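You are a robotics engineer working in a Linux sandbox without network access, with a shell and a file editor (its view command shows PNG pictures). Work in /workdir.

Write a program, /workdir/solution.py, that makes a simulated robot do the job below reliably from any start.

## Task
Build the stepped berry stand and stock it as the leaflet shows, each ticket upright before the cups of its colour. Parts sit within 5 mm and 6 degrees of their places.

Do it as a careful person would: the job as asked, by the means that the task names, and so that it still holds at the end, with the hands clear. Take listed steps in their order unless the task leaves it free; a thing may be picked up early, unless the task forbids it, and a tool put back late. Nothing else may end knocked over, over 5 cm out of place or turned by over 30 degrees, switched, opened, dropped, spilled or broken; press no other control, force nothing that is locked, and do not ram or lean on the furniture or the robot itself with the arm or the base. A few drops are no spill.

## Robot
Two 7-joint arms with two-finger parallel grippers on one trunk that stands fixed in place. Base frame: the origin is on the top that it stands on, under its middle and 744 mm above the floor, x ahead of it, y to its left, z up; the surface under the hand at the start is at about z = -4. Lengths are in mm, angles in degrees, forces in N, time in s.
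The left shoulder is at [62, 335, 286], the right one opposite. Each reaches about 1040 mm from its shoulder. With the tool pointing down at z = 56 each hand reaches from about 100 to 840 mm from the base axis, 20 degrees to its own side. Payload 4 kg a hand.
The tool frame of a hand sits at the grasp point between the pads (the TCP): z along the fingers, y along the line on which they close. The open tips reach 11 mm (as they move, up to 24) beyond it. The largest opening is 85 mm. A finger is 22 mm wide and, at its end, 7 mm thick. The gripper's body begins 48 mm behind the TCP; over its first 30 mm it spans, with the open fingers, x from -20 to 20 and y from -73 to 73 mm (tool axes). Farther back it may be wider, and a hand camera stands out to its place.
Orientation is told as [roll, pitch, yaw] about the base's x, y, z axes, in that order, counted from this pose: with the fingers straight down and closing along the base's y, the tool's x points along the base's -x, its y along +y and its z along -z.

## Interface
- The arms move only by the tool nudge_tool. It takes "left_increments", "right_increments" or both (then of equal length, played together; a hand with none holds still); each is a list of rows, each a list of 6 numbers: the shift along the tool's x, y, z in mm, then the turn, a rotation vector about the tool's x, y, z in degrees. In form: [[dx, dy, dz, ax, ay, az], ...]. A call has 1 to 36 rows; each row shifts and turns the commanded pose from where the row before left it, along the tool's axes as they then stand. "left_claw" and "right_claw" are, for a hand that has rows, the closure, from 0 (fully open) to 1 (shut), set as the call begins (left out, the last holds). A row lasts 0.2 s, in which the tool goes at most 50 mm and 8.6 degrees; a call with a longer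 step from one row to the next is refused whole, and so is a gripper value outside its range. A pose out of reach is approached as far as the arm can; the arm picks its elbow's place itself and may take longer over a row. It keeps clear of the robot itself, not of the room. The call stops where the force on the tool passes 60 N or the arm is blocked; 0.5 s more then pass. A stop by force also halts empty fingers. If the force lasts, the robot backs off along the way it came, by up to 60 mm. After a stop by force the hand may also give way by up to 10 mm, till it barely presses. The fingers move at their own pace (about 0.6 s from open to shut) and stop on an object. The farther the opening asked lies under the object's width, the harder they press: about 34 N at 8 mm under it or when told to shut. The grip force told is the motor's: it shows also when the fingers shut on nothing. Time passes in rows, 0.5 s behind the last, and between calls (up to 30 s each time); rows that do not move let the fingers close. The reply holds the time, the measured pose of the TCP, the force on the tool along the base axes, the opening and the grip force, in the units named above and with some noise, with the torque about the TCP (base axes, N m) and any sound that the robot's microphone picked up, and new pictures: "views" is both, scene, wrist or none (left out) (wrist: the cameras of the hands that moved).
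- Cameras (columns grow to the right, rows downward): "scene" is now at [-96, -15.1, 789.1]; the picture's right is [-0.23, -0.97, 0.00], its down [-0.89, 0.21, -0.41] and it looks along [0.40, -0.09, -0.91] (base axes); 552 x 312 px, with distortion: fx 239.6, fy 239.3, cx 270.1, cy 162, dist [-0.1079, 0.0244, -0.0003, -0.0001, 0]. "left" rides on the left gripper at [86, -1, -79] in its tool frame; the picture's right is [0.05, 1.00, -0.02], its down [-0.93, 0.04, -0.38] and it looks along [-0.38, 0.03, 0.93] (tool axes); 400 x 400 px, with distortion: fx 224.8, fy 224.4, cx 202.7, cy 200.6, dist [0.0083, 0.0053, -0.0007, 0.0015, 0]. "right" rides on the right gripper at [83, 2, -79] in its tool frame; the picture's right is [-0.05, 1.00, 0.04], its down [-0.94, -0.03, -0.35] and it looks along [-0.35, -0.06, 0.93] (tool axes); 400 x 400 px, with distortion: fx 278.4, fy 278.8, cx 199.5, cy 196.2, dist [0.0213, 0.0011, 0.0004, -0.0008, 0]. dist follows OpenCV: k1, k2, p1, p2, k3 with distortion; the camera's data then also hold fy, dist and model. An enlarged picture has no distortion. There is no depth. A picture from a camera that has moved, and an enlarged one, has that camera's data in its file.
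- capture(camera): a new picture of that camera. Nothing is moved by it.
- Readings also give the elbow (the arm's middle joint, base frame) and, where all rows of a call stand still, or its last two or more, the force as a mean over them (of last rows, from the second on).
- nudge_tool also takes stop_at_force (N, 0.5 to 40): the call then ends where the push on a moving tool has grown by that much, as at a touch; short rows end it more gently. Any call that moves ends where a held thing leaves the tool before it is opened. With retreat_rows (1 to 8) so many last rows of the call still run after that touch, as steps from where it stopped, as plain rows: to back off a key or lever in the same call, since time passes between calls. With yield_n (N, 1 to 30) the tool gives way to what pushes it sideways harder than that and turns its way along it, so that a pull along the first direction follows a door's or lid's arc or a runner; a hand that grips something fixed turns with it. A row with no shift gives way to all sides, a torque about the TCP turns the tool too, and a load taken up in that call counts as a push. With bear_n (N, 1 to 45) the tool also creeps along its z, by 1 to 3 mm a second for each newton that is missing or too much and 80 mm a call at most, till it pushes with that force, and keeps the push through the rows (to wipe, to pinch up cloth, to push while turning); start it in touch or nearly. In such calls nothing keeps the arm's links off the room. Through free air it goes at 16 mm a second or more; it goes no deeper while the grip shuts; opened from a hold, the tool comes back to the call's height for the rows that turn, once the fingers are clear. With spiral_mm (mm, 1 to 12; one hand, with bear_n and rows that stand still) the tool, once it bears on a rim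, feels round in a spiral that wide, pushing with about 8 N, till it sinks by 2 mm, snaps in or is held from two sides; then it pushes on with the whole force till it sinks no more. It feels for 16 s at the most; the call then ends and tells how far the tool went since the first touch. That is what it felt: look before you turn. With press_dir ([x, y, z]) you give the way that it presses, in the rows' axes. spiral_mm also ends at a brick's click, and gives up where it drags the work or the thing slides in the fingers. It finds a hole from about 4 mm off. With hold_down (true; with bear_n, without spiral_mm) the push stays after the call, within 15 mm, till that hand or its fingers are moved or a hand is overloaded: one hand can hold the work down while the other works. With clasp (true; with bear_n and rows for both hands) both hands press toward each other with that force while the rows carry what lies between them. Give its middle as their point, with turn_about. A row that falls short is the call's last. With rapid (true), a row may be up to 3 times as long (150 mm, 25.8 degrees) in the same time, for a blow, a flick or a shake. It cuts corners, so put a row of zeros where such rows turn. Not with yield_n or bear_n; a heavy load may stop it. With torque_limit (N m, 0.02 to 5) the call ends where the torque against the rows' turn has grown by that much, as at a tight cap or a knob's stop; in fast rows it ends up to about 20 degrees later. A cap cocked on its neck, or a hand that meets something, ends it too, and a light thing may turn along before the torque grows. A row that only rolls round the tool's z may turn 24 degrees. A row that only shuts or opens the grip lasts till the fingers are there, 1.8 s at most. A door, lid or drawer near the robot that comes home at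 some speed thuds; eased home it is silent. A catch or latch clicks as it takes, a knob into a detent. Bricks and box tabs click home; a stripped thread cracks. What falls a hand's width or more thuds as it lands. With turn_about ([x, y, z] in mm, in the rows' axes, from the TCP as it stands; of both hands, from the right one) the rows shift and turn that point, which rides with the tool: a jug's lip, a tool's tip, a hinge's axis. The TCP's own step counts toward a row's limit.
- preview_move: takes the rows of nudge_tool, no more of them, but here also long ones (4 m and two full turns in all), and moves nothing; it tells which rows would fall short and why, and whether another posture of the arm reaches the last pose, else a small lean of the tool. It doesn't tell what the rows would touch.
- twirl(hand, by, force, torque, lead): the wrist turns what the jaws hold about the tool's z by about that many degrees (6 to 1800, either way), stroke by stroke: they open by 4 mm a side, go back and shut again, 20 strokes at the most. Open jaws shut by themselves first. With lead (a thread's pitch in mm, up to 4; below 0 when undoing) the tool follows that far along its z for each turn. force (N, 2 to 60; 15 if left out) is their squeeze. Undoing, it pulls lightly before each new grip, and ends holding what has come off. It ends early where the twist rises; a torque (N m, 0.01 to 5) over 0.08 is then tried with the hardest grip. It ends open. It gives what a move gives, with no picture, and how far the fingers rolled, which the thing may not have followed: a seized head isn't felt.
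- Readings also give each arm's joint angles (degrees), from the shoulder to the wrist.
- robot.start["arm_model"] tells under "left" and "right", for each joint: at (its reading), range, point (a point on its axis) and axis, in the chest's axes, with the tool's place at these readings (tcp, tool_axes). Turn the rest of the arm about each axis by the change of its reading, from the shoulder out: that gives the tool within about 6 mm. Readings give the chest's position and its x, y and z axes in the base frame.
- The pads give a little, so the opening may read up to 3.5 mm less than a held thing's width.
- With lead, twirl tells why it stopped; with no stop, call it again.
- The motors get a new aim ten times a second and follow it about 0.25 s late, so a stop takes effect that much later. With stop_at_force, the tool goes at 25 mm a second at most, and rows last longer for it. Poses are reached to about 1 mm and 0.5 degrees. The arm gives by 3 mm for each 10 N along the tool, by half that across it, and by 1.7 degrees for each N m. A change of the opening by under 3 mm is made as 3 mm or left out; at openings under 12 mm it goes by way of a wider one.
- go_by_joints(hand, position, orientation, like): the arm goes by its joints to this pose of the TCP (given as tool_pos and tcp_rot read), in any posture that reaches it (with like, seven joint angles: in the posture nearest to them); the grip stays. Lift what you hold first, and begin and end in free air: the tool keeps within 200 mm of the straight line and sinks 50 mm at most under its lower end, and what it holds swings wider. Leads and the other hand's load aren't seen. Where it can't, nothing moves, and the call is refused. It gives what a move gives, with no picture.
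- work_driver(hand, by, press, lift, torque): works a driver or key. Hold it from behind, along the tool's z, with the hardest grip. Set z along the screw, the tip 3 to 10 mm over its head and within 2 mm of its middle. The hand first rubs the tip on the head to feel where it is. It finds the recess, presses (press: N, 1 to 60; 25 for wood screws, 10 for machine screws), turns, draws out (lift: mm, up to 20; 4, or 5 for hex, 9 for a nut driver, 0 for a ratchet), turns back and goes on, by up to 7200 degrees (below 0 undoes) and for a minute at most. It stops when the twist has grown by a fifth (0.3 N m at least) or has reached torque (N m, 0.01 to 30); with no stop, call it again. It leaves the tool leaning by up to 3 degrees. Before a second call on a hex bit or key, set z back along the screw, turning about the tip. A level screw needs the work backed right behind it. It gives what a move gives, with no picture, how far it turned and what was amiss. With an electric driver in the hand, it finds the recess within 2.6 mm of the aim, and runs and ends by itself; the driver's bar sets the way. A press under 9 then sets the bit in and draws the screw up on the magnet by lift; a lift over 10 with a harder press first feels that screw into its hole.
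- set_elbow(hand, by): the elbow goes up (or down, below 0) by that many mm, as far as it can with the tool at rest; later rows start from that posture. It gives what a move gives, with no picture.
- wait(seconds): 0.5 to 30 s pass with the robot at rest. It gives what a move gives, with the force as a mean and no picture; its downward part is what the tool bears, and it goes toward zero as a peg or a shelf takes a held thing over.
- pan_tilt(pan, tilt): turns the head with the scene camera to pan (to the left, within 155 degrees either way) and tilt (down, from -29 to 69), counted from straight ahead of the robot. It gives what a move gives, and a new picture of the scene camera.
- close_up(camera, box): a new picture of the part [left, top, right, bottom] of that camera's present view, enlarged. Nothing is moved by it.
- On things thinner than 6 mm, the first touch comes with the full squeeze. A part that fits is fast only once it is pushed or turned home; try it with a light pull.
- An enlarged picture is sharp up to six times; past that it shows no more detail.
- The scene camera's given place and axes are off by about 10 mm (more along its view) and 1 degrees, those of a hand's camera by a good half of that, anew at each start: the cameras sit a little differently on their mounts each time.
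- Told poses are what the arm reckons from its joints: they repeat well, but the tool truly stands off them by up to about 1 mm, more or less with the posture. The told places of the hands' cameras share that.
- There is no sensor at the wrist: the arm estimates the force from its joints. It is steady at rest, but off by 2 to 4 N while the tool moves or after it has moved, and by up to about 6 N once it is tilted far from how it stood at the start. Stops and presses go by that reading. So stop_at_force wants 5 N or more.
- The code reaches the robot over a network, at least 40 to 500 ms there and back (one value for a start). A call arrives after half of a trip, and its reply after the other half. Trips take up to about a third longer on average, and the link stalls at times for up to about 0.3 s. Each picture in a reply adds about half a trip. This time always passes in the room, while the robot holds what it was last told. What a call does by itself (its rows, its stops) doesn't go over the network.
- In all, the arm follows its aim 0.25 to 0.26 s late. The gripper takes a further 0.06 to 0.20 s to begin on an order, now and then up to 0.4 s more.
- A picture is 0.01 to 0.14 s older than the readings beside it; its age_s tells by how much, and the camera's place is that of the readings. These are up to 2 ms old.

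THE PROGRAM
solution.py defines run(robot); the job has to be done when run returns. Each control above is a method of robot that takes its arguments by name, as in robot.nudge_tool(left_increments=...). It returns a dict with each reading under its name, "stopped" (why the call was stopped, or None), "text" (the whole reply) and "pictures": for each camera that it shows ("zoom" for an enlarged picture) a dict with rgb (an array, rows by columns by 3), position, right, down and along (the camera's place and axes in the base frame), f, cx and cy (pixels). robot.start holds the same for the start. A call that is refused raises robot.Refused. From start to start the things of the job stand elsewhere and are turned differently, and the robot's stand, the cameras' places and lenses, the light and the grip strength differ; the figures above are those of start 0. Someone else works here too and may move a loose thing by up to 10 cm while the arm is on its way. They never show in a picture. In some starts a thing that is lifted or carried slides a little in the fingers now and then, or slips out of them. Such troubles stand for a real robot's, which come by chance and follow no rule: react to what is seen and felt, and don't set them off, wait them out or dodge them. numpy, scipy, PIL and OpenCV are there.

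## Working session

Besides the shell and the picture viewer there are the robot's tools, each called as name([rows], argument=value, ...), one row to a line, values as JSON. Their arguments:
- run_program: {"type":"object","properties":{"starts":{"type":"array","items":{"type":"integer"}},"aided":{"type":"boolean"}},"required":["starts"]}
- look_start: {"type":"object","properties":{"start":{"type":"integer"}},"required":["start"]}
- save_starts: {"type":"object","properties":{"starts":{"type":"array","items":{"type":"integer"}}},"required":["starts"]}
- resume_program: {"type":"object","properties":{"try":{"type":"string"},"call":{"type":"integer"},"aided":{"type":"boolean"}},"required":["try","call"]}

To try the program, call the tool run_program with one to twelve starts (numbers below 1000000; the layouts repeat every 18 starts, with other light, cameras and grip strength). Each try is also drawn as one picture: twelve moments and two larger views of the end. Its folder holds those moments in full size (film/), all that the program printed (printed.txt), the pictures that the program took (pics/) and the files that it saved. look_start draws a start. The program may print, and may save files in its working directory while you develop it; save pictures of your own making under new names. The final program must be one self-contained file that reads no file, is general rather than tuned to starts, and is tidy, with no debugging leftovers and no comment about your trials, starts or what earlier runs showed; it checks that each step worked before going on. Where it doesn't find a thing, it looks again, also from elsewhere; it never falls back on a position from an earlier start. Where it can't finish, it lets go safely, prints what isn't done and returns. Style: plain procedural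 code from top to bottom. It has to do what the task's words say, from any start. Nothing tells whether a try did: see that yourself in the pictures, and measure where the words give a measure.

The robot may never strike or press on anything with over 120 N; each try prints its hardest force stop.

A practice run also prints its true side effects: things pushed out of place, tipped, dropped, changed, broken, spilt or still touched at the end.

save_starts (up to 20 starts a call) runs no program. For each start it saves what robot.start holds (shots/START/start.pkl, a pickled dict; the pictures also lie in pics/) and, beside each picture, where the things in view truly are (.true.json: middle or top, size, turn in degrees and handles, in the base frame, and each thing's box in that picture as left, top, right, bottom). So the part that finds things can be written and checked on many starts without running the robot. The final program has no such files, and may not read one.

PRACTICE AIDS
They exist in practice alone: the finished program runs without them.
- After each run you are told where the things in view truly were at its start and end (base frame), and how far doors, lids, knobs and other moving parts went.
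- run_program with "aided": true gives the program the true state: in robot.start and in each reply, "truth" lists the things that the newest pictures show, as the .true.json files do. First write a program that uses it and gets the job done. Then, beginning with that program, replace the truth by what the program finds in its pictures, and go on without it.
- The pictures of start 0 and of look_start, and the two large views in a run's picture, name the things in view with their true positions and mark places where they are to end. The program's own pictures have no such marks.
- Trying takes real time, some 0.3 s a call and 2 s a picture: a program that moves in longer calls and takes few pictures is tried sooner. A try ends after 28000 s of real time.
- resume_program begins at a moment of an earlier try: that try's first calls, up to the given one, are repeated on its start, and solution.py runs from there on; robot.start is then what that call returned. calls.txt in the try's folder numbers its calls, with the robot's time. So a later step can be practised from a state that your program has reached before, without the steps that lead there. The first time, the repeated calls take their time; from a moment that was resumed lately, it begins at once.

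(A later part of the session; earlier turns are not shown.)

```bash
cd /workdir && grep -E "wedge|trace|^(red|blue|green) cup" runs/057_start117/log.txt | cut -c1-230 | head -90
```

```text
red cup right cost 0.6 lean 0 [ 567.52 -165.     -3.04]
  trace -0.09 -0.16 2/-0.2/1.0 4/0.1/1.1 6/0.1/1.9 9/0.8/2.3 9/0.8/3.2 10/0.8/6.0 9/1.1/5.1 11/1.1/5.7
  slid 21.6  wedge 3.5 2.4 5.7 True
red cup right cost 0.2 lean 0 [123.15  87.31  -3.  ]
  trace -0.27 0.02 2/0.0/0.8 4/0.0/1.0 6/0.3/2.9 6/0.3/3.4 6/0.3/4.3 7/0.3/4.9 8/1.0/5.2 8/1.0/4.5 9/1.0/5.9 11/1.0/5.6
  slid 15.7  wedge 3.5 2.7 5.6 True
red cup right cost 1.5 lean 0 [ 567.07 -165.44   -2.96]
  trace 0.0 -0.25 3/-0.2/0.7 4/-0.2/1.2 7/0.1/1.2 9/0.8/2.9 8/0.8/3.7 10/0.8/5.3 10/0.8/5.9 10/0.8/4.6 10/1.1/6.0 10/1.1/5.6 11/1.1/6.4
  slid 20.1  wedge 3.5 2.4 6.4 True
red cup right cost 1.6 lean 12 [ 216.95 -112.32   -3.02]
  trace -0.21 -0.04 1/-0.0/0.6 6/0.3/2.2 10/0.3/3.7 9/1.0/3.6 10/1.0/5.5 8/1.0/5.1 10/1.0/5.8 10/1.0/6.0 10/1.0/6.1 10/1.3/5.9 10/1.0/6.4 11/1.0/6.9
  slid 18.4  wedge 3.5 2.7 6.9 True
red cup right cost 1.9 lean 0 [123.3   87.08  -2.88]
  trace -0.27 0.02 2/0.0/0.3 4/0.3/1.2 7/0.3/2.4 9/1.0/4.3 8/1.0/5.0 8/1.0/4.7 10/1.0/6.0 9/1.3/5.4 10/1.3/6.0 10/1.3/5.6 10/1.3/6.2 12/1.3/7.0
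  slid 18.0  wedge 3.5 2.4 7.0 True
red cup left cost 3.2 lean 24 [ 216.5  -112.62   -2.89]
  trace -0.03 -0.22 2/-0.2/1.0 5/0.1/1.3 7/0.1/3.3 7/0.1/4.0 9/0.8/4.4 9/0.8/6.0 9/0.8/5.6 9/0.8/5.8 9/0.8/6.8 10/1.1/5.9 11/0.8/6.7
  slid 19.1  wedge 3.5 2.7 6.7 True
red cup right cost 3.5 lean 0 [123.98  87.54  -2.7 ]
  trace -0.21 -0.04 2/-0.0/0.2 4/-0.0/1.6 6/0.3/1.6 7/0.3/4.0 7/0.3/4.3 9/1.0/4.2 9/1.0/4.5 8/1.0/4.3 9/1.0/5.1 9/1.0/5.7 10/1.0/5.6 10/1.0/5.4 10/1.0/5.4 12/1.0/5.8
  slid 15.5  wedge 3.5 2.7 5.8 True
red cup left cost 3.5 lean 24 [ 566.89 -165.41   -2.84]
  trace -0.09 -0.16 2/0.1/2.2 3/0.1/2.8 4/0.1/2.9 5/0.1/4.1 5/0.1/4.4 6/0.1/5.0 8/0.8/5.1 8/0.8/5.7 8/0.8/5.5 9/0.8/6.3 10/0.8/6.4 10/0.8/6.3 9/0.8/5.0 10/1.1/5.7 11/1.1/6.4
  slid 16.8  wedge 3.5 2.4 6.4 True
red cup left cost 5.3 lean 24 [ 217.55 -113.72   -2.88]
  trace -0.27 0.02 2/0.3/1.6 3/0.3/3.6 5/0.3/3.7 6/1.0/4.5 8/1.0/5.3 8/1.0/6.1 9/1.0/5.6 9/1.0/6.0 10/1.0/6.7 9/1.3/6.1 10/1.0/7.5 9/1.3/6.6 9/1.3/6.7 10/1.0/6.7 9/1.3/7.0 9/1.3/6.4 8/1.3/6.6 7/1.3/5.8 8/1.3/6.0 7/1.3/5.2 7/1.3/5.
  slid 2.7  wedge 3.5 2.4 5.4 False
red cup left cost 5.0 lean 24 [124.39  88.    -2.57]
  trace 0.21 -0.56 2/0.1/0.2 6/0.1/1.9 10/0.4/3.3 7/0.4/3.5 9/0.4/4.8 10/0.4/5.5 9/0.7/4.5 10/0.7/5.2 9/0.7/5.3 10/0.7/5.4 11/0.7/5.6
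  slid 17.4  wedge 3.1 2.1 5.6 True
red cup right cost 7.6 lean 0 [ 567.11 -163.59   -2.7 ]
  trace -0.51 0.26 3/0.3/0.3 4/0.6/1.0 7/0.6/2.4 8/1.3/1.9 9/1.3/3.0 11/1.3/4.0
  slid 22.5  wedge 3.5 2.7 4.0 True
red cup left cost 6.8 lean 12 [ 568.87 -166.59   -2.59]
  trace 0.09 -0.44 2/-0.4/0.3 4/-0.4/1.0 4/-0.4/1.8 5/-0.4/2.2 6/0.3/3.6 6/0.3/3.9 7/0.3/3.3 8/0.3/4.6 8/0.3/4.6 9/0.6/5.0 10/0.6/4.9 10/0.6/4.4 10/0.6/4.9 10/0.6/4.6 10/0.6/5.8 8/0.6/5.6 9/0.6/5.9 9/0.6/5.7 9/0.6/5.7 9/0.6/5.5 9/
  slid 2.6  wedge 3.1 2.4 5.0 False
red cup right cost 9.5 lean 0 [125.27  87.06  -2.57]
  trace -0.39 0.14 1/0.1/0.3 5/0.1/1.2 5/0.4/2.3 9/0.4/4.5 10/1.1/5.3 9/1.1/4.8 10/1.1/5.3 10/1.1/5.7 10/1.1/5.6 11/1.1/5.4
  slid 19.5  wedge 3.5 2.7 5.4 True
red cup left cost 11.4 lean 24 [124.83  87.83  -2.43]
  trace -0.03 -0.42 3/0.3/1.2 3/0.3/2.5 5/0.6/3.5 5/0.6/3.9 7/0.6/5.1 8/0.6/4.9 8/0.6/5.5 8/0.6/6.1 8/0.9/5.5 8/0.6/5.6 7/0.9/5.3 6/0.9/5.2 7/0.9/5.5 6/0.9/5.3 6/0.9/4.5 6/0.9/4.9 6/0.9/5.0
  slid 1.9  wedge 3.0 2.1 5.0 False
blue cup right cost 1.5 lean 0 [ 530.43 -276.43   -3.02]
  trace 0.03 -0.28 3/-0.3/0.7 5/0.0/1.5 7/0.0/1.9 9/0.7/2.9 9/0.7/3.8 10/0.7/5.1 9/0.7/4.9 11/0.7/5.4
  slid 21.1  wedge 3.5 2.7 5.4 True
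blue cup right cost 1.2 lean 0 [307.27 -74.95  -3.  ]
  trace 0.0 -0.25 4/-0.2/0.9 7/0.1/1.4 8/0.8/2.9 10/0.8/2.9 10/0.8/4.1 10/1.1/4.4 12/0.8/6.0
  slid 22.2  wedge 3.5 2.7 6.0 True
blue cup left cost 2.3 lean 12 [307.46 -75.05  -2.89]
  trace 0.06 -0.51 2/0.2/0.8 3/0.2/1.9 6/0.2/3.2 5/0.2/3.1 6/0.2/3.5 7/0.5/3.6 7/0.5/4.3 8/0.5/4.2 10/0.5/4.9 10/0.5/5.4 8/0.5/5.5 8/0.8/4.7 8/0.5/4.5 8/0.5/5.5 8/0.5/4.8 7/0.5/4.7 7/0.5/4.7 7/0.5/4.8 7/0.5/4.2
  slid 2.9  wedge 3.0 2.4 4.2 False
blue cup left cost 1.5 lean 12 [ 212.42 -281.32   -3.01]
  trace 0.03 -0.48 1/-0.5/0.2 4/-0.5/1.3 5/-0.5/1.8 7/0.2/2.6 9/0.5/3.5 10/0.2/4.3 9/0.5/4.9 9/0.5/4.9 9/0.5/5.7 10/0.8/5.5 10/0.5/5.6 10/0.8/5.3 10/0.8/5.7 10/0.8/5.4 10/0.8/5.5 10/0.8/6.0 12/0.8/6.2
  slid 17.9  wedge 3.0 2.1 6.2 True
blue cup right cost 2.3 lean 0 [ 529.64 -276.95   -2.94]
  trace -0.21 -0.34 2/-0.3/0.4 5/-0.0/1.4 7/0.3/2.7 9/0.3/2.6 10/1.0/3.1 11/1.0/3.8
  slid 23.3  wedge 3.5 2.7 3.8 True
blue cup right cost 3.2 lean 0 [ 529.56 -277.63   -2.88]
  trace -0.03 -0.22 3/-0.2/0.5 5/-0.2/1.2 7/0.1/1.8 8/0.1/3.6 9/0.1/4.2 10/0.1/3.5 10/0.1/3.6 10/0.1/3.9 10/0.8/4.3 11/0.1/5.1
  slid 18.5  wedge 3.5 3.4 5.1 True
blue cup left cost 5.1 lean 12 [ 212.99 -280.59   -2.93]
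  trace -0.03 -0.42 0/-0.4/0.0 0/-0.4/0.1 2/-0.4/0.6 4/0.3/1.6 5/0.3/2.2 5/0.3/2.8 6/0.3/2.8 8/0.3/3.2 8/0.6/3.8 8/0.6/4.2 9/0.6/5.0 10/0.6/4.0 11/0.6/4.2
  slid 11.8  wedge 3.0 2.4 4.2 True
blue cup left cost 7.0 lean 12 [ 529.97 -277.4    -2.79]
  trace 0.06 -0.51 2/-0.5/0.2 4/0.2/1.5 5/0.2/1.7 7/0.5/2.7 9/0.5/3.7 7/0.5/4.1 8/0.5/4.5 8/0.8/4.0 9/0.8/4.9 9/0.8/4.8 10/0.8/5.5 9/0.8/5.9 10/0.8/5.8 10/0.8/6.0 10/0.8/5.5 10/0.8/5.8 11/0.8/5.7
  slid 16.8  wedge 3.0 2.1 5.7 True
blue cup left cost 6.4 lean 0 [ 212.26 -282.62   -2.83]
  trace 0.0 -0.45 1/-0.4/0.1 3/0.3/1.5 4/0.3/1.2 7/0.6/1.9 8/0.6/3.1 9/0.6/4.3 9/0.6/4.6 8/0.6/4.5 9/0.6/5.3 9/0.9/5.0 10/0.9/5.4 10/0.9/5.6 10/0.9/5.2 10/0.9/5.8 10/0.9/5.3 11/0.9/5.7
  slid 17.4  wedge 3.0 2.1 5.7 True
blue cup left cost 9.0 lean 24 [ 530.66 -276.52   -2.65]
  trace 0.0 -0.45 2/-0.4/0.7 3/-0.4/1.4 4/0.3/1.5 6/0.3/2.1 6/0.3/2.7 8/0.3/3.1 8/0.6/5.1 8/0.6/5.7 9/0.6/5.7 9/0.9/5.8 9/0.9/5.2 10/0.9/5.6 10/0.9/6.1 10/0.9/6.0 10/0.9/5.9 11/0.9/6.0
  slid 17.7  wedge 3.0 2.1 6.0 True
blue cup right cost 10.0 lean 24 [ 213.31 -284.86   -2.73]
  trace -0.36 0.11 2/0.4/1.7 2/0.4/4.0 4/1.1/4.6 8/1.1/6.0 8/1.1/6.0 9/1.1/6.0 9/1.1/6.3 11/1.1/7.2
  slid 18.2  wedge 3.5 2.7 7.2 True
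blue cup right cost 8.3 lean 0 [ 532.15 -278.11   -2.51]
  trace -0.21 -0.04 1/-0.0/0.8 3/-0.0/0.7 5/0.3/1.7 8/0.3/2.7 9/1.0/5.0 9/1.0/4.3 9/1.0/4.6 10/1.0/5.2 10/1.0/5.3 10/1.0/5.1 10/1.0/4.8 11/1.0/5.6
  slid 18.2  wedge 3.5 2.7 5.6 True
blue cup left cost 13.6 lean 12 [ 213.47 -284.93   -2.54]
  trace 0.0 -0.45 3/-0.4/0.6 5/-0.4/1.2 6/0.3/2.4 8/0.3/2.8 9/0.3/3.4 9/0.3/3.4 9/0.6/5.0 9/0.6/4.9 10/0.6/4.7 9/0.6/5.3 10/0.6/5.6 10/0.6/5.5 10/0.6/5.7 11/0.6/5.6
  slid 18.0  wedge 3.0 2.4 5.6 True
```

```bash
cd /workdir && for s in 110 114 115 119 120 124; do echo "## $s"; grep -E "wedge|^(red|blue|green) cup|scale" runs/057_start$s/log.txt | awk '/cup/ {printf "\n%s %s l%s:", $1, $3, $7} /wedge/ {printf "  [%s>%s F%s @%s]", $4,$5,$6,$2}'; echo; done; grep -h -i -E "scale" runs/057_start1{17,24,25}/log.txt | head
```

```text
## 110

red right l0:  [3.5>3.0 F4.8 @2.8]
red right l0:  [3.1>2.3 F4.0 @1.8]
red right l12:  [3.0>2.3 F2.7 @2.5]
blue right l0:  [3.3>1.9 F5.4 @13.5]
blue left l24:  [3.5>2.7 F5.1 @3.5]
blue right l12:  [3.3>2.3 F4.0 @2.4]
blue right l36:  [3.1>2.3 F4.6 @2.4]
green left l0:  [3.1>2.3 F3.2 @2.0]
green left l12:  [3.0>2.3 F4.2 @1.9]
green left l24:  [3.0>2.3 F3.6 @1.7]
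## 114

red right l12:  [3.5>2.9 F4.1 @2.4]
red left l12:  [3.5>2.6 F5.2 @2.1]
red left l24:  [3.2>2.9 F1.9 @2.0]
blue left l12:  [3.6>2.6 F5.2 @2.2]
blue left l0:  [3.2>2.2 F4.6 @2.8]
blue left l12:  [3.0>2.6 F3.5 @2.3]
green left l0:  [3.0>2.6 F4.0 @3.0]
green right l0:  [3.3>2.6 F3.3 @1.4]
green right l12:  [3.2>2.6 F3.6 @2.9]
## 115

red left l0:  [3.5>3.1 F4.6 @2.0]
red left l0:  [3.1>2.2 F5.0 @3.3]
red left l0:  [3.0>2.2 F4.7 @1.2]
blue left l0:
blue right l0:  [3.5>2.2 F5.1 @2.8]
blue right l0:  [3.1>2.2 F5.4 @3.0]
blue left l0:  [3.0>2.2 F4.6 @2.2]
green right l0:  [3.0>1.9 F4.4 @1.6]
green right l12:  [3.0>2.2 F4.2 @2.0]
green right l36:  [3.0>2.8 F3.3 @1.5]
## 119

red right l0:  [3.5>2.2 F3.0 @1.0]
red right l0:  [3.6>2.2 F2.0 @1.0]
red left l12:  [3.5>2.2 F2.2 @0.6]
blue left l0:  [3.8>2.2 F2.4 @0.9]
blue right l0:  [3.8>1.6 F2.3 @0.7]
blue left l24:  [3.5>1.6 F3.5 @1.3]
green left l0:  [3.5>2.2 F2.6 @0.7]
green left l12:  [3.4>2.2 F1.0 @1.0]
green left l24:  [3.8>2.2 F3.0 @0.4]
## 120

red left l12:  [3.5>3.0 F3.5 @2.8]
red left l0:  [3.5>3.0 F3.8 @2.0]
red left l0:  [3.4>2.6 F4.8 @2.4]
blue left l0:  [3.0>2.6 F2.7 @1.2]
blue left l0:  [3.4>2.2 F3.8 @2.0]
blue left l12:  [3.3>3.0 F5.2 @2.7]
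green left l12:  [3.0>2.2 F3.0 @2.9]
green right l0:  [3.5>3.4 F3.5 @2.5]
green left l12:  [3.2>2.6 F4.1 @3.2]
## 124

red right l12:  [3.5>2.0 F9.1 @1.8]
red left l0:  [3.5>1.7 F10.5 @14.6]
red right l12:  [3.1>1.3 F6.9 @2.3]
red right l24:  [3.0>1.7 F8.1 @3.2]
blue right l0:  [3.0>1.3 F7.3 @3.2]
blue left l0:  [3.5>1.3 F11.1 @14.7]
blue right l12:  [3.0>1.7 F8.9 @14.6]
blue left l0:  [3.5>1.7 F11.3 @15.0]
blue right l12:  [3.0>1.7 F7.0 @2.0]
blue right l24:  [3.0>2.0 F6.8 @2.4]
green left l12:  [3.5>1.7 F10.3 @14.8]
green left l12:  [3.5>1.7 F8.9 @3.0]
green left l24:  [3.1>1.3 F6.7 @2.7]
green left l24:  [3.0>2.0 F6.8 @1.8]
```

```bash
cd /workdir && cat dev/x_shuffle.py dev/x_load.py dev/x_oval.py dev/quiet.py; cat dev/off.py | head -70
```

```text
def any_world(robot):
    w = loaded_world(robot)
    if w is None:
        w = new_world(robot); survey(w); checkpoint(w)
    return w
def run(robot):
    w = any_world(robot); P = builtins.print; clear_hands(w)
    cups = [t for t in w.things if t.kind == 'cup']; options = [g for g in grips(w, cups[0]) if g.cost < 3]
    good = bad = 0
    for i, cup in enumerate(cups):
        for rep in range(3):
            cup.snags = []; print('cup', i, 'x')
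            for tries in range(5):
                try:
                    yaw = turn(Z, w.random.uniform(0, 180))[:3, 0]
                    plan = plan_transfer(w, [varied(cup, snags=cup.snags + [yaw])], options, cup.pose @ likenesses(cup))
                    if not plan: break
                    plan.thing = cup; hand = plan.hand
                    pick(w, plan); cup.misses[hand] = 0
                    tool = tool_of(w, hand)
                    j = joints_of(w, hand); travel(w, hand, ALOFT); travel(w, hand, j); check_hold(w, hand)
                    rest = w.grasp[hand].origin
                    glide(w, hand, shift(z=12) @ rest @ inverse(w.hold[hand]), 8)
                    feel(w, hand, shift(z=-1) @ rest @ inverse(w.hold[hand]), 2.5)
                    let_go(w, hand); cup.pose = rest; good += 1
                    break
                except Trouble as e:
                    print('T', str(e)[4:16]); bad += 1
                    for h in HANDS:
                        if w.held[h]: lower_here(w, h)
                    clear_hands(w)
                    if cup.pose is None: break
            if cup.pose is None: break
    clear_hands(w)
    P(good, bad)
import glob, json
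def loaded_world(robot):
    best, fresh = None, new_world(robot)
    for r in [r for r in glob.glob('/workdir/runs/04[3]_*') + glob.glob('/workdir/runs/0[5-9]*') if glob.glob(r + '/w0*.pkl') and glob.glob(r + '/film.png')] + ['/workdir/runs/020_start1', '/workdir/runs/020_start3', '/workdir/runs/035_start74', '/workdir/runs/035_start72']:
        w = SimpleNamespace(**pickle.load(open(sorted(glob.glob(r + '/w0*.pkl'))[0], 'rb')))
        e = length(w.mount['left'][:3, 3] - fresh.mount['left'][:3, 3])
        if best is None or e < best[0]: best = (e, w, r)
    w = best[1]
    if best[0] > 0.25: return None
    for k in ('robot', 'reading', 'arms', 'head', 'cameras', 'mount', 'held', 'hold', 'grasp', 'random', 'stand_lost', 'squeeze'): setattr(w, k, getattr(fresh, k))
    w.things = [varied(new_thing(t.kind, t.pose, t.colour), sunk=t.sunk, rack=getattr(t, 'rack', None)) for t in w.things]; w.plinth = w.things[0]
    print(best[2], round(best[0], 1), w.strength)
    return w
def rec(**k):
    with open('rec.txt', 'a') as f: f.write(json.dumps({a: round(float(b), 2) if not isinstance(b, str) else b for a, b in k.items()}) + '\n')
def each_cup(w, depth=16, leans=(0, 12, -12)):
    cups = [t for t in w.things if t.kind == 'cup']; last = 'right'; s = w.scale
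    clear_hands(w)
    for i, cup in enumerate(cups):
        opts = []
        for l in leans:
            g = new_grip(s * (CUP.rim - 1) * Z, 2 * s * CUP.rim_radius, depth, np.eye(4), l, 0)
            opts += [(best_approach(w, h, cup, cup.pose @ likenesses(cup) @ g.pose, g.width + 15, True), h, g) for h in HANDS]
        (c, tool, joints), hand, g = min(opts, key=lambda o: o[0][0] + o[2].cost + 2 * (o[1] != last))
        if c == np.inf: continue
        last = hand
        try:
            travel(w, other_hand(hand), PARKED); travel(w, hand, joints)
            rel = shift(*-cup.pose[:3, 3]) @ tool
            check_loose(w, snap(w, hand), cup)
            glide(w, hand, shift(z=30) @ shift(*cup.pose[:3, 3]) @ rel, 10, g.width + 12)
            yield i, hand, cup, rel
        except Trouble as e:
            print('T', e)
        set_fingers(w, hand, g.width + 12); back_off(w, hand)
def oval(w, hand, cup):
    v = snap(w, hand); tool = tool_of(w, hand)
    pose = shift(*locate(w, v, cup, [3, 3, .3, .1, .1, .01])[0][:3, 3]) @ turn(Z, bearing(*tool[:2, 1]) - 90)
    e = visible_edges(w, v, cup, pose); M = lens_of(w, v) @ sized(pose, w.scale)
    x, _, s = fit([(v, e)], lambda p: [M @ shift(p[0], p[1]) @ np.diag([1 - p[2] / 47.4, 1 - p[3] / 47.4, 1, 1])], [3, 3, 1, 5], [8, 6, 4, 3, 2, 2])
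    cup.pose = pose @ shift(x[0], x[1])
    return round(x[3], 1), round(s[0], 2)
import builtins, pickle, time
_W = []
def print(*a, **k):
    with open('log.txt', 'a') as f:
        builtins.print(*a, file=f, **k)
np.set_printoptions(precision=2, suppress=True, linewidth=200)
_snap, _call, _N, _C = snap, call, [0], [0]
TRUTH = {}
def call(w, control, **a):
    _C[0] += 1
    j0 = control == 'go_by_joints' and joints_of(w, a['hand'])
    try:
        r = _call(w, control, **a)
    except Refusal as e:
        print('   [%d] WHY' % _C[0], str(e)[:230]); raise
    if control == 'go_by_joints' and (r['stopped'] or np.abs(joints_of(w, a['hand']) - a['like']).max() > 8 or length(tool_of(w, a['hand'])[:3, 3] - a['position']) > 5):
        print('   [%d] ODD' % _C[0], a['hand'], j0, np.array(a['like']), joints_of(w, a['hand']), np.array(a['position']), tool_of(w, a['hand'])[:3, 3], joints_of(w, other_hand(a['hand'])), r['text'].split('clock')[0][:300])
    if r.get('truth'): TRUTH['last'] = r['truth']
    if r.get('stopped'): print('   [%d] %s stopped: %s' % (_C[0], control, r['stopped'][:90]))
    if control != 'close_up' and ('sound' in r['text'] or 'hear' in r['text']): print('   [%d] SOUND' % _C[0], [l for l in r['text'].split('\n') if 'sound' in l or 'hear' in l])
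    return r
def state(w):
    d = {k: v for k, v in vars(w).items() if k != 'robot'}
    d['reading'] = {k: v for k, v in w.reading.items() if k != 'pictures'}
    return d
def snap(w, camera, box=None):
    v = _snap(w, camera, box)
    d = state(w)
    d['things'] = [SimpleNamespace(**{k: x for k, x in vars(t).items() if k not in ('edges', 'spots', 'core', 'blocks')}) for t in w.things]
    d['held'] = {h: next((i for i, t in enumerate(w.things) if t is w.held[h]), None) for h in HANDS}
    d.pop('plinth'); d.pop('steps', None)
    pickle.dump(({**vars(v), 'image': cv2.imencode('.png', np.clip(v.image, 0, 255).astype(np.uint8))[1]}, d), open('v%04d.pkl' % _C[0], 'wb'))
    return v
def checkpoint(w):
    pickle.dump(state(w), open('w%04d.pkl' % _C[0], 'wb'))
    print('== call', _C[0], 'clock', w.reading['clock'], 'cpu', round(time.process_time()))
def d6(a, b):
    e = inverse(a) @ b
    return np.r_[e[:3, 3], rotation_vector(e)]

_glide = glide
def glide(w, hand, goal, *a, **k):
    j0, t0 = joints_of(w, hand), tool_of(w, hand)
    try:
        return _glide(w, hand, goal, *a, **k)
    except Trouble:
        print('   GLIDE', _C[0], 'wanted', d6(t0, goal), 'miss', d6(goal, tool_of(w, hand)), j0, joints_of(w, hand), w.reading['text'].split('\n')[0][:200])
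        raise

def lost(w, hand):
    snap(w, 'scene')
    print('LOST', [(t['name'], t['centre'], t['tilt']) for t in call(w, 'capture', camera='scene').get('truth', []) if t['tilt']])
import sys,pickle;sys.path.insert(0,'/workdir')
import solution as S
from solution import *
np.set_printoptions(precision=2,suppress=True,linewidth=200)
def world(st):
    return SimpleNamespace(reading=st,arms={h:read_arm(st,h) for h in HANDS},correction={c:np.zeros(7) for c in HANDS+('scene',)},scale=1.0,things=[])
def mkview(w,p):
    P=shift(*p['position']);P[:3,:3]=Rotation.from_matrix(np.array([p['right'],p['down'],p['along']]).T).as_matrix()
    w.reading=p['read']
    return SimpleNamespace(camera=p['cam'],pose=P,focal=p['f'],middle=np.array([p['cx'],p['cy']]),image=p['rgb'].astype(np.float32),robot=np.vstack([arm_blocks(w,h) for h in HANDS]+[mast_blocks()]))
def draw(w,v,things,k=2):
    im=cv2.resize(np.clip(v.image,0,255).astype(np.uint8),None,fx=k,fy=k,interpolation=cv2.INTER_CUBIC)
    for t in things:
        e=visible_edges(w,v,t,t.pose)
        for u in project(lens_of(w,v)@sized(t.pose,w.scale),e[:,:3]):
            cv2.circle(im,tuple(int(round(x)) for x in ((u+.5)*k-.5)*8),7,(0,255,255),-1,cv2.LINE_AA,3)
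    return im
def sheet(ims,cols,out='/workdir/pics/a.png'):
    h=max(i.shape[0] for i in ims);wd=max(i.shape[1] for i in ims)
    W=np.zeros((h*((len(ims)+cols-1)//cols),wd*cols,3),np.uint8)
    for i,im in enumerate(ims): W[i//cols*h:i//cols*h+im.shape[0],i%cols*wd:i%cols*wd+im.shape[1]]=im
    cv2.imwrite(out,W[...,::-1])
COL={'cran':'red','blue':'blue','goos':'green'}
def from_truth(t):
    k=t['name'].split()[-1]
    return new_thing(k,shift(*t['centre'][:2],t['foot_top_z'][0])@turn(Z,t['yaw']),COL.get(t['name'][:4]))
def flat(x): return twist([x[0],x[1],x[2],0,0,x[3]])
import glob,os,time
def rundir(r): return sorted(glob.glob(f'/workdir/runs/{r}*'))[-1]
def calls(r): return sorted(int(os.path.basename(f)[1:5]) for f in glob.glob(rundir(r)+'/v*.pkl'))
_shape={}
def loadv(r,n):
    v,d=pickle.load(open(rundir(r)+'/v%04d.pkl'%n,'rb'))
    v=SimpleNamespace(**v);v.image=cv2.imdecode(v.image,1).astype(np.float32);w=SimpleNamespace(**d)
    for t in w.things:
        if t.name not in _shape: _shape[t.name]=new_thing(t.kind,None,t.colour)
        for k in('edges','spots','core','blocks'): setattr(t,k,getattr(_shape[t.name],k))
    w.plinth=w.things[0];w.held={h:None if i is None else w.things[i] for h,i in w.held.items()}
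    for h in HANDS:
        if w.held[h]: w.held[h].pose=tool_of(w,h)@w.hold[h]
    return w,v
def show(r,ns,cols=4,k=1,marks=True):
    ims=[]
    for n in ns:
        w,v=loadv(r,n);im=draw(w,v,[t for t in w.things if t.pose is not None and marks],k).copy()
        cv2.putText(im,str(n),(2,14),0,.5,(255,255,0));ims.append(im)
    sheet(ims,cols)
import builtins; print = S.print = builtins.print
def checkpoints(r): return sorted(int(os.path.basename(f)[1:5]) for f in glob.glob(rundir(r)+'/w*.pkl'))
def loadw(r,n=None):
    w=SimpleNamespace(**pickle.load(open(rundir(r)+'/w%04d.pkl'%(n if n and n>0 else checkpoints(r)[n or 0]),'rb')))
    for t in w.things:
        f=new_thing(t.kind,None,t.colour)
        for k,x in vars(f).items():
            if k in('edges','spots','core','blocks','misses') or not hasattr(t,k): setattr(t,k,x)
    return w
def chainplan(w,t,goals):
    t0=time.time();out=[];G=grips(w,t)
    for i in range(4):
        d=plan_transfer(w,[t],G,goals);p=d or plan_relay(w,t,G,goals)
        if not p: out.append('FAIL');break
        out.append('%s w%d %d>%d %s'%(p.hand[0],p.grip.width,round(180-tilt_of(p.tool)),round(180-tilt_of(p.target@p.grip.pose)),'seat' if d else 'slot' if any(gap(p.target,s)[0]<1 for s in free_slots(w,t)) else 't%d'%round(tilt_of(p.target))))
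        if d: break
        t.pose=p.target
    return ' | '.join(out),round(time.time()-t0)
```

```bash
cd /workdir && cat src/80_world.py && grep -n "squeeze\|snags\|strength" src/*.py | grep -v 75_move
```

```text
# ---------------------------------------------------------------- the job

def new_world(robot):
    start = robot.start
    w = SimpleNamespace(robot=robot, reading=start, arms={hand: read_arm(start, hand) for hand in HANDS},
                        head=camera_pose(start["pictures"]["scene"]), balance=dict.fromkeys(CAMERAS, np.ones(3)),
                        held=dict.fromkeys(HANDS), hold={}, grasp={}, strength=0.0, stand_lost=False,
                        squeeze=dict.fromkeys(HANDS, CUP_SQUEEZE.first), random=np.random.default_rng(0))
    w.cameras = {camera: {**picture, "rgb": None, "size": np.array(picture["rgb"].shape[1::-1])}
                 for camera, picture in start["pictures"].items()}
    w.mount = {hand: inverse(tool_of(w, hand)) @ camera_pose(start["pictures"][hand]) for hand in HANDS}
    return w


def open_steps(w):
    """Names and seats of the parts that the stand still lacks, in the leaflet's order."""
    p = PLINTH
    rows = [(p.groove_y + (i - 1) * SIDE.run, p.groove_floor + SIDE.low + i * SIDE.rise) for i in range(3)]
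    steps = [("side", (i * p.groove_x, p.groove_y, p.groove_floor), 90) for i in (-1, 1)]
    steps += [("tread", (0, y, z), 0) for y, z in rows]
    steps += [(f"{colour} cup", (i * TREAD.pitch, y, z + TREAD.pocket_floor), 0)
              for i, colour in enumerate(w.columns, -1) for y, z in rows]
    steps += [(f"{colour} ticket", (i * p.pitch, p.rail_y, p.slot_floor), 0) for i, colour in enumerate(w.columns, -1)]
    steps = [(name, shift(*w.scale * np.array(place)) @ turn(Z, yaw)) for name, place, yaw in steps]
    return [(name, seat) for name, seat in steps if not any(gap(seat, thing.seat)[0] < 1 for thing in seated(w))]


def do_step(w, name, seat):
    hand = next((hand for hand in HANDS if w.held[hand]), None) or fetch(w, name, seat)
    thing = w.held[hand]
    thing.seat = insert(w, hand, w.plinth, seat)
    view = snap(w, hand)
    check_base(w, view, w.plinth)
    if not check_seat(w, [view], thing):
        raise Trouble(f"the {thing.name} is not in its seat")


def build(w):
    """Works through the steps, trying each again after a mishap; tells whether the stand passed the last look."""
    failures, most_seated = 0, 0
    while failures < 10:
        checkpoint(w)  # DEV
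        try:
            if failures:
                clear_hands(w)
                for hand in HANDS:
                    if w.held[hand] and failures > 1 and not w.stand_lost:
                        set_aside(w, hand)
                if failures % 3 == 0 and seated(w) and not any(w.held.values()) and not w.stand_lost:
                    inspect_stand(w)
            if open_steps(w):
                recover(w, open_steps(w)[0][0])
            if open_steps(w):
                do_step(w, *open_steps(w)[0])
            else:
                inspect_stand(w)
                if not open_steps(w):
                    return True
                failures += 1
        except Trouble as trouble:
            print(f"TROUBLE: {trouble}.")
            failures += 1
        if len(seated(w)) > most_seated:
            failures, most_seated = 0, len(seated(w))
    return False


def give_up(w):
    """Puts down what the hands hold, if need be on whatever is below, and takes the hands away."""
    for hand in HANDS:
        for way in (set_aside, lower_here, clear_hand):
            try:
                if w.held[hand] or way is clear_hand:
                    way(w, hand)
            except Trouble as trouble:
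                print(f"On freeing the {hand} hand: {trouble}.")


def run(robot):
    w = new_world(robot)
    if not survey(w):
        give_up(w)
        print("Not done: nothing has been built, because the table could not be surveyed.")
    elif build(w):
        print("The stand is built and stocked.")
    else:
        give_up(w)
        print("Not done:", ", ".join(name for name, _ in open_steps(w)) or "the last look at the stand")
src/00_head.py:39:# How far under a cup's width the fingers are set, and the strength from which on they must not close on a cup.
src/20_shapes.py:152:                           anchor=pose, misses=dict.fromkeys(HANDS, 0), snags=[], sunk=RACK.depth * (kind in ("side", "ticket")))
src/30_see.py:74:    """Offset and strength of the colour step nearest to each expected edge point."""
src/30_see.py:99:            offset, strength = find_steps(view, pixels, inward, edges[:, 12:], reach)
src/30_see.py:101:            weights.append(np.clip((strength - 0.008) / 0.05, 0, 1))
src/60_survey.py:103:def measure_strength(w, hand):
src/60_survey.py:106:        w.strength = max(w.strength, nudge(w, hand, np.zeros((8, 6)), 0)[hand + "_grip_force"])
src/60_survey.py:107:        print("strength", w.reading[hand + "_grip_force"])  # DEV
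src/60_survey.py:131:                measure_strength(w, hand)
src/70_plan.py:73:    for across in thing.snags if picking else ():  # lines along which the fingers have failed to grip it
src/72_check.py:156:    offset, strength = find_steps(view, *edge_pixels(lens_of(w, view) @ sized(pose, w.scale), edges), edges[:, 12:], 14)
src/72_check.py:157:    return strength @ (np.abs(offset) < 3.2) > 0.4 * (strength + 0.01).sum()
src/80_world.py:7:                        held=dict.fromkeys(HANDS), hold={}, grasp={}, strength=0.0, stand_lost=False,
src/80_world.py:8:                        squeeze=dict.fromkeys(HANDS, CUP_SQUEEZE.first), random=np.random.default_rng(0))
```

```bash
cd /workdir && cat src/70_plan.py
```

```text
# ---------------------------------------------------------------- planning a transfer

def new_grip(point, width, depth, facing, lean, cost):
    """A way to hold a thing: the pads close on the point, and their tips reach the depth beyond it.

    Unleaned, the hand comes down the z of the facing pose and closes along its y.
    """
    pose = shift(*point) @ facing @ turn(Y, lean) @ DOWN @ shift(z=depth - tip_reach(width))
    return SimpleNamespace(pose=pose, width=width, release=min(width + SLACK, 85), cost=cost + (lean / 16) ** 2)


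def low_grip(point, width, above, facing, lean, cost):
    """A grip on a flat thing in which the tips stay just above the point on its underside."""
    return new_grip(point + (above + 11 * abs(np.sin(np.radians(lean)))) * facing[:3, 2], width, 0, facing, lean, cost)


def grips(w, thing):
    """The ways to hold the thing, cheapest first; the dearest ones serve when it has fallen over."""
    s, plain, leans = w.scale, np.eye(4), np.array([0, 12, -12, 24, -24, 36, -36, 48, -48])
    spins = turn(Z, [0, 180])
    if thing.kind == "cup":
        found = [new_grip(s * (CUP.rim - 1) * Z, 2 * s * CUP.rim_radius, depth, plain, lean, (16 - depth) / 2)
                 for depth in (16, 12) for lean in [*leans, 58, -58, 68, -68, 82, -82]]
    elif thing.kind == "side":
        found = [new_grip(s * np.array([6, 0, z]), s * SIDE.thickness, 14, spin, lean, (z - 50) / 20 + 3 * i)
                 for z in (50, 56) for i, spin in enumerate(spins) for lean in leans]
        found += [low_grip(s * np.array([x, face * SIDE.thickness / 2, top / 2]), s * top, 1.5, turn(X, 90 * face) @ spin, lean, cost)
                  for x, top, cost in ((-12, SIDE.low + SIDE.rise, 10), (-40, SIDE.low, 14))
                  for face in (-1, 1) for spin in spins for lean in leans]
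    elif thing.kind == "tread":
        found = [low_grip(x * X, s * TREAD.width, 2.5, plain, lean, abs(x) / 10 + abs(lean) / 12)
                 for x in (0, 25, -25, 50, -50, 75, -75, 100, -100) for lean in leans]
        found += [low_grip(s * np.array([x, 0, TREAD.height]), s * TREAD.width, 1.5, turn(X, 180), lean, 10 + abs(x) / 10)
                  for x in (0, 60) for lean in (0, 25, 45)]
        found += [new_grip(s * np.array([x, 14, TREAD.height / 2]), s * TREAD.height, 14, turn(X, -90) @ spin, lean, 10)
                  for x in (-37, 37) for spin in spins for lean in (0, 25, 45)]
    else:
        # A ticket is held by its faces, near the end that is farther from the camera, so that the knuckles pass between the cups.
        found = [new_grip([x * s, 0, s * TICKET.height - 5], s * TICKET.thickness, 7, plain, lean, abs(x - 17) / 10)
                 for x in (17, 22, 8, -17) for lean in leans]
        flat, underside = turn(X, -90), -s * TICKET.thickness / 2
        found += [low_grip(np.array([0, underside, 27 * s]), s * TICKET.length, 0.7, flat @ turn(Z, -90) @ spin, lean, 30)
                  for spin in spins for lean in [*leans, 60]]
        found += [low_grip(np.array([0, underside, s * TICKET.height / 2]), s * TICKET.height, 0.7, flat @ spin, 0, 32)
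                  for spin in spins]
    body, fitting = moved(thing.blocks, plain, s), []
    for grip in found:
        balls = beads(hand_blocks(grip.width)[:5], 8)
        if clearance(apply(grip.pose, balls[:, :3])[None], balls[:, 3], body)[0] > 3:
            fitting += [varied(grip, hand=hand, opening=min(grip.width + spare, 85), cost=grip.cost + 5 * i)
                        for i, spare in enumerate(SPARES) for hand in HANDS]
    return sorted(fitting, key=lambda grip: grip.cost)


def best_approach(w, hand, thing, tools, opening, picking):
    """Cost, tool pose and first posture of the best of several ways to pick or place the thing, the other arm being parked."""
    w = varied(w, reading={**w.reading, other_hand(hand) + "_joint angles": PARKED})
    balls, lowered = beads(hand_blocks(opening), 6), varied(w, table=w.table - 12)
    back, up = tools @ shift(z=-HOVER if picking else -60), shift(z=LIFT) @ tools
    above = apply(tools, balls[:, :3])[..., 2] - balls[:, 3] - w.table
    # Only the finger tips may come close to the table, and a plan leaves room for a load that sits a little askew.
    room = (above[:, balls[:, 2] < -20].min(1) - 6 * (w.held[hand] is None)) * (above.min(1) > 0) * (tools[:, 2, 2] < 0)
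    for poses in (tools, tools @ shift(z=-15), tools @ shift(z=-35), tools @ shift(z=-60), back, shift(z=LIFT / 2) @ tools, up):
        alive = room > 1
        if alive.any():
            room[alive] = np.minimum(room[alive], hand_room(lowered, hand, poses[alive], balls, [thing]))
    alive = room > 1
    if not alive.any():
        return np.inf, None, None
    paths = np.stack([back, (back + tools) / 2, tools, (tools + up) / 2, up], 1)[alive]
    joints, cost = best_postures(w, hand, paths if picking else paths[:, ::-1], [thing])
    cost += 6 * np.maximum(1 - room[alive] / 12, 0) ** 2 + (joints[:, 6] / 200) ** 2
    for across in thing.snags if picking else ():  # lines along which the fingers have failed to grip it
        cost += 6 * (tools[alive, :3, 1] @ across) ** 8
    return cost.min(), tools[alive][cost.argmin()], joints[cost.argmin()]


def best_pick(w, thing, grip):
    return best_approach(w, grip.hand, thing, thing.pose @ likenesses(thing) @ grip.pose, grip.opening, True)


def best_place(w, thing, grip, targets):
    return best_approach(w, grip.hand, thing, targets @ grip.pose, grip.release, False)


def plan_transfer(w, things, options, targets):
    """The thing and the grip with which one of the targets is reached most easily, or None."""
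    best = None
    for grip in options:
        for thing in things:
            limit = best.cost if best else np.inf
            cost = grip.cost + thing.misses[grip.hand] * w.random.uniform(1, 4)
            cost += 0.5 * (np.abs(joints_of(w, other_hand(grip.hand)) - PARKED).max() > 10)
            if cost < limit:
                effort, tool, joints = best_pick(w, thing, grip)
                cost += effort
            if cost < limit:
                effort, end, _ = best_place(w, thing, grip, targets)
                cost += effort
            if cost < limit:
                best = SimpleNamespace(thing=thing, hand=grip.hand, grip=grip, cost=cost, tool=tool, joints=joints,
                                       target=end @ inverse(grip.pose))
    return best


def free_rests(w, thing, turned):
    """Poses in which the thing, so turned, can rest on a free part of the table: the best few for each direction."""
    places = grid([120, -480], [600, 481], 30, w.table)
    blocks = np.vstack([surroundings(w, [thing])[1:], mast_blocks(), own_column(w, "left"), own_column(w, "right")])
    balls = beads(moved(thing.blocks, resting(w, thing, turned), w.scale), 20)
    rests = [np.empty((0, 4, 4))]
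    for yaw in turn(Z, np.arange(0, 360, 30)):
        poses = np.array([shift(*place) for place in places]) @ yaw
        room = clearance(apply(poses, balls[:, :3]), balls[:, 3], blocks)
        best = np.argsort(length(places - 340 * X) / 15 - np.minimum(room, 55) + w.random.uniform(0, 8, len(room)))[:4]
        rests.append(poses[best[room[best] > 18]] @ resting(w, thing, turned))
    return np.concatenate(rests)


def free_slots(w, thing):
    """Poses in which the thing, if it is a ticket, can stand in the rack."""
    tickets = [other for other in w.things if other.kind == thing.kind == "ticket"]
    taken = [other.pose for other in tickets if other is not thing and other.pose is not None]
    return np.reshape([other.rack @ likenesses(thing) for other in tickets
                       if other.rack is not None and all(gap(other.rack, pose)[0] > 45 for pose in taken)], (-1, 4, 4))


def rest_choices(w, thing):
    """Groups of poses in which the thing can be put down, the safest first: in a rack, upright, on end, as it lies."""
    if thing.kind == "ticket":
        yield free_slots(w, thing)
        yield np.reshape([side.rack @ shift(x) @ turn(X, lean) @ likenesses(thing) for side in w.things for x in (-60, 0, 60)
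                          for lean in (-12, 12) if side.kind == "side" and side.rack is not None], (-1, 4, 4))
    for angle in {"side": (0, 90), "tread": (0, 90, -90)}.get(thing.kind, [0]):
        yield free_rests(w, thing, turn(Y, angle))
    lying = np.concatenate([turn(X, tilt) @ likenesses(thing) for tilt in LYING[thing.kind]])
    yield free_rests(w, thing, lying[np.argmax(lying[:, 2, :3] @ thing.pose[2, :3])])


def plan_relay(w, thing, options, goals):
    """A transfer of the thing to a rest from which it can be taken to a goal or at least to a safer rest; or None."""
    without = varied(w, things=[other for other in w.things if other is not thing])
    first = [grip for grip in options if best_pick(w, thing, grip)[0] < np.inf]
    final = [grip for grip in options if best_place(w, thing, grip, goals)[0] < np.inf]
    stages = [(final, goals)]
    for rests in rest_choices(w, thing) if first and final else ():
        untried = rests
        for _ in range(8):
            plan = len(untried) and plan_transfer(w, [thing], first, untried)
            if not plan:
                break
            if any(plan_transfer(without, [varied(thing, pose=plan.target)], *stage) for stage in stages):
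                return plan
            untried = untried[[max(gap(rest, plan.target)) > 20 for rest in untried]]
        if len(untried) and tilt_of(thing.pose) > 20:
            stages.append(([grip for grip in options if best_place(w, thing, grip, untried[:12])[0] < np.inf], untried))
    return None
```

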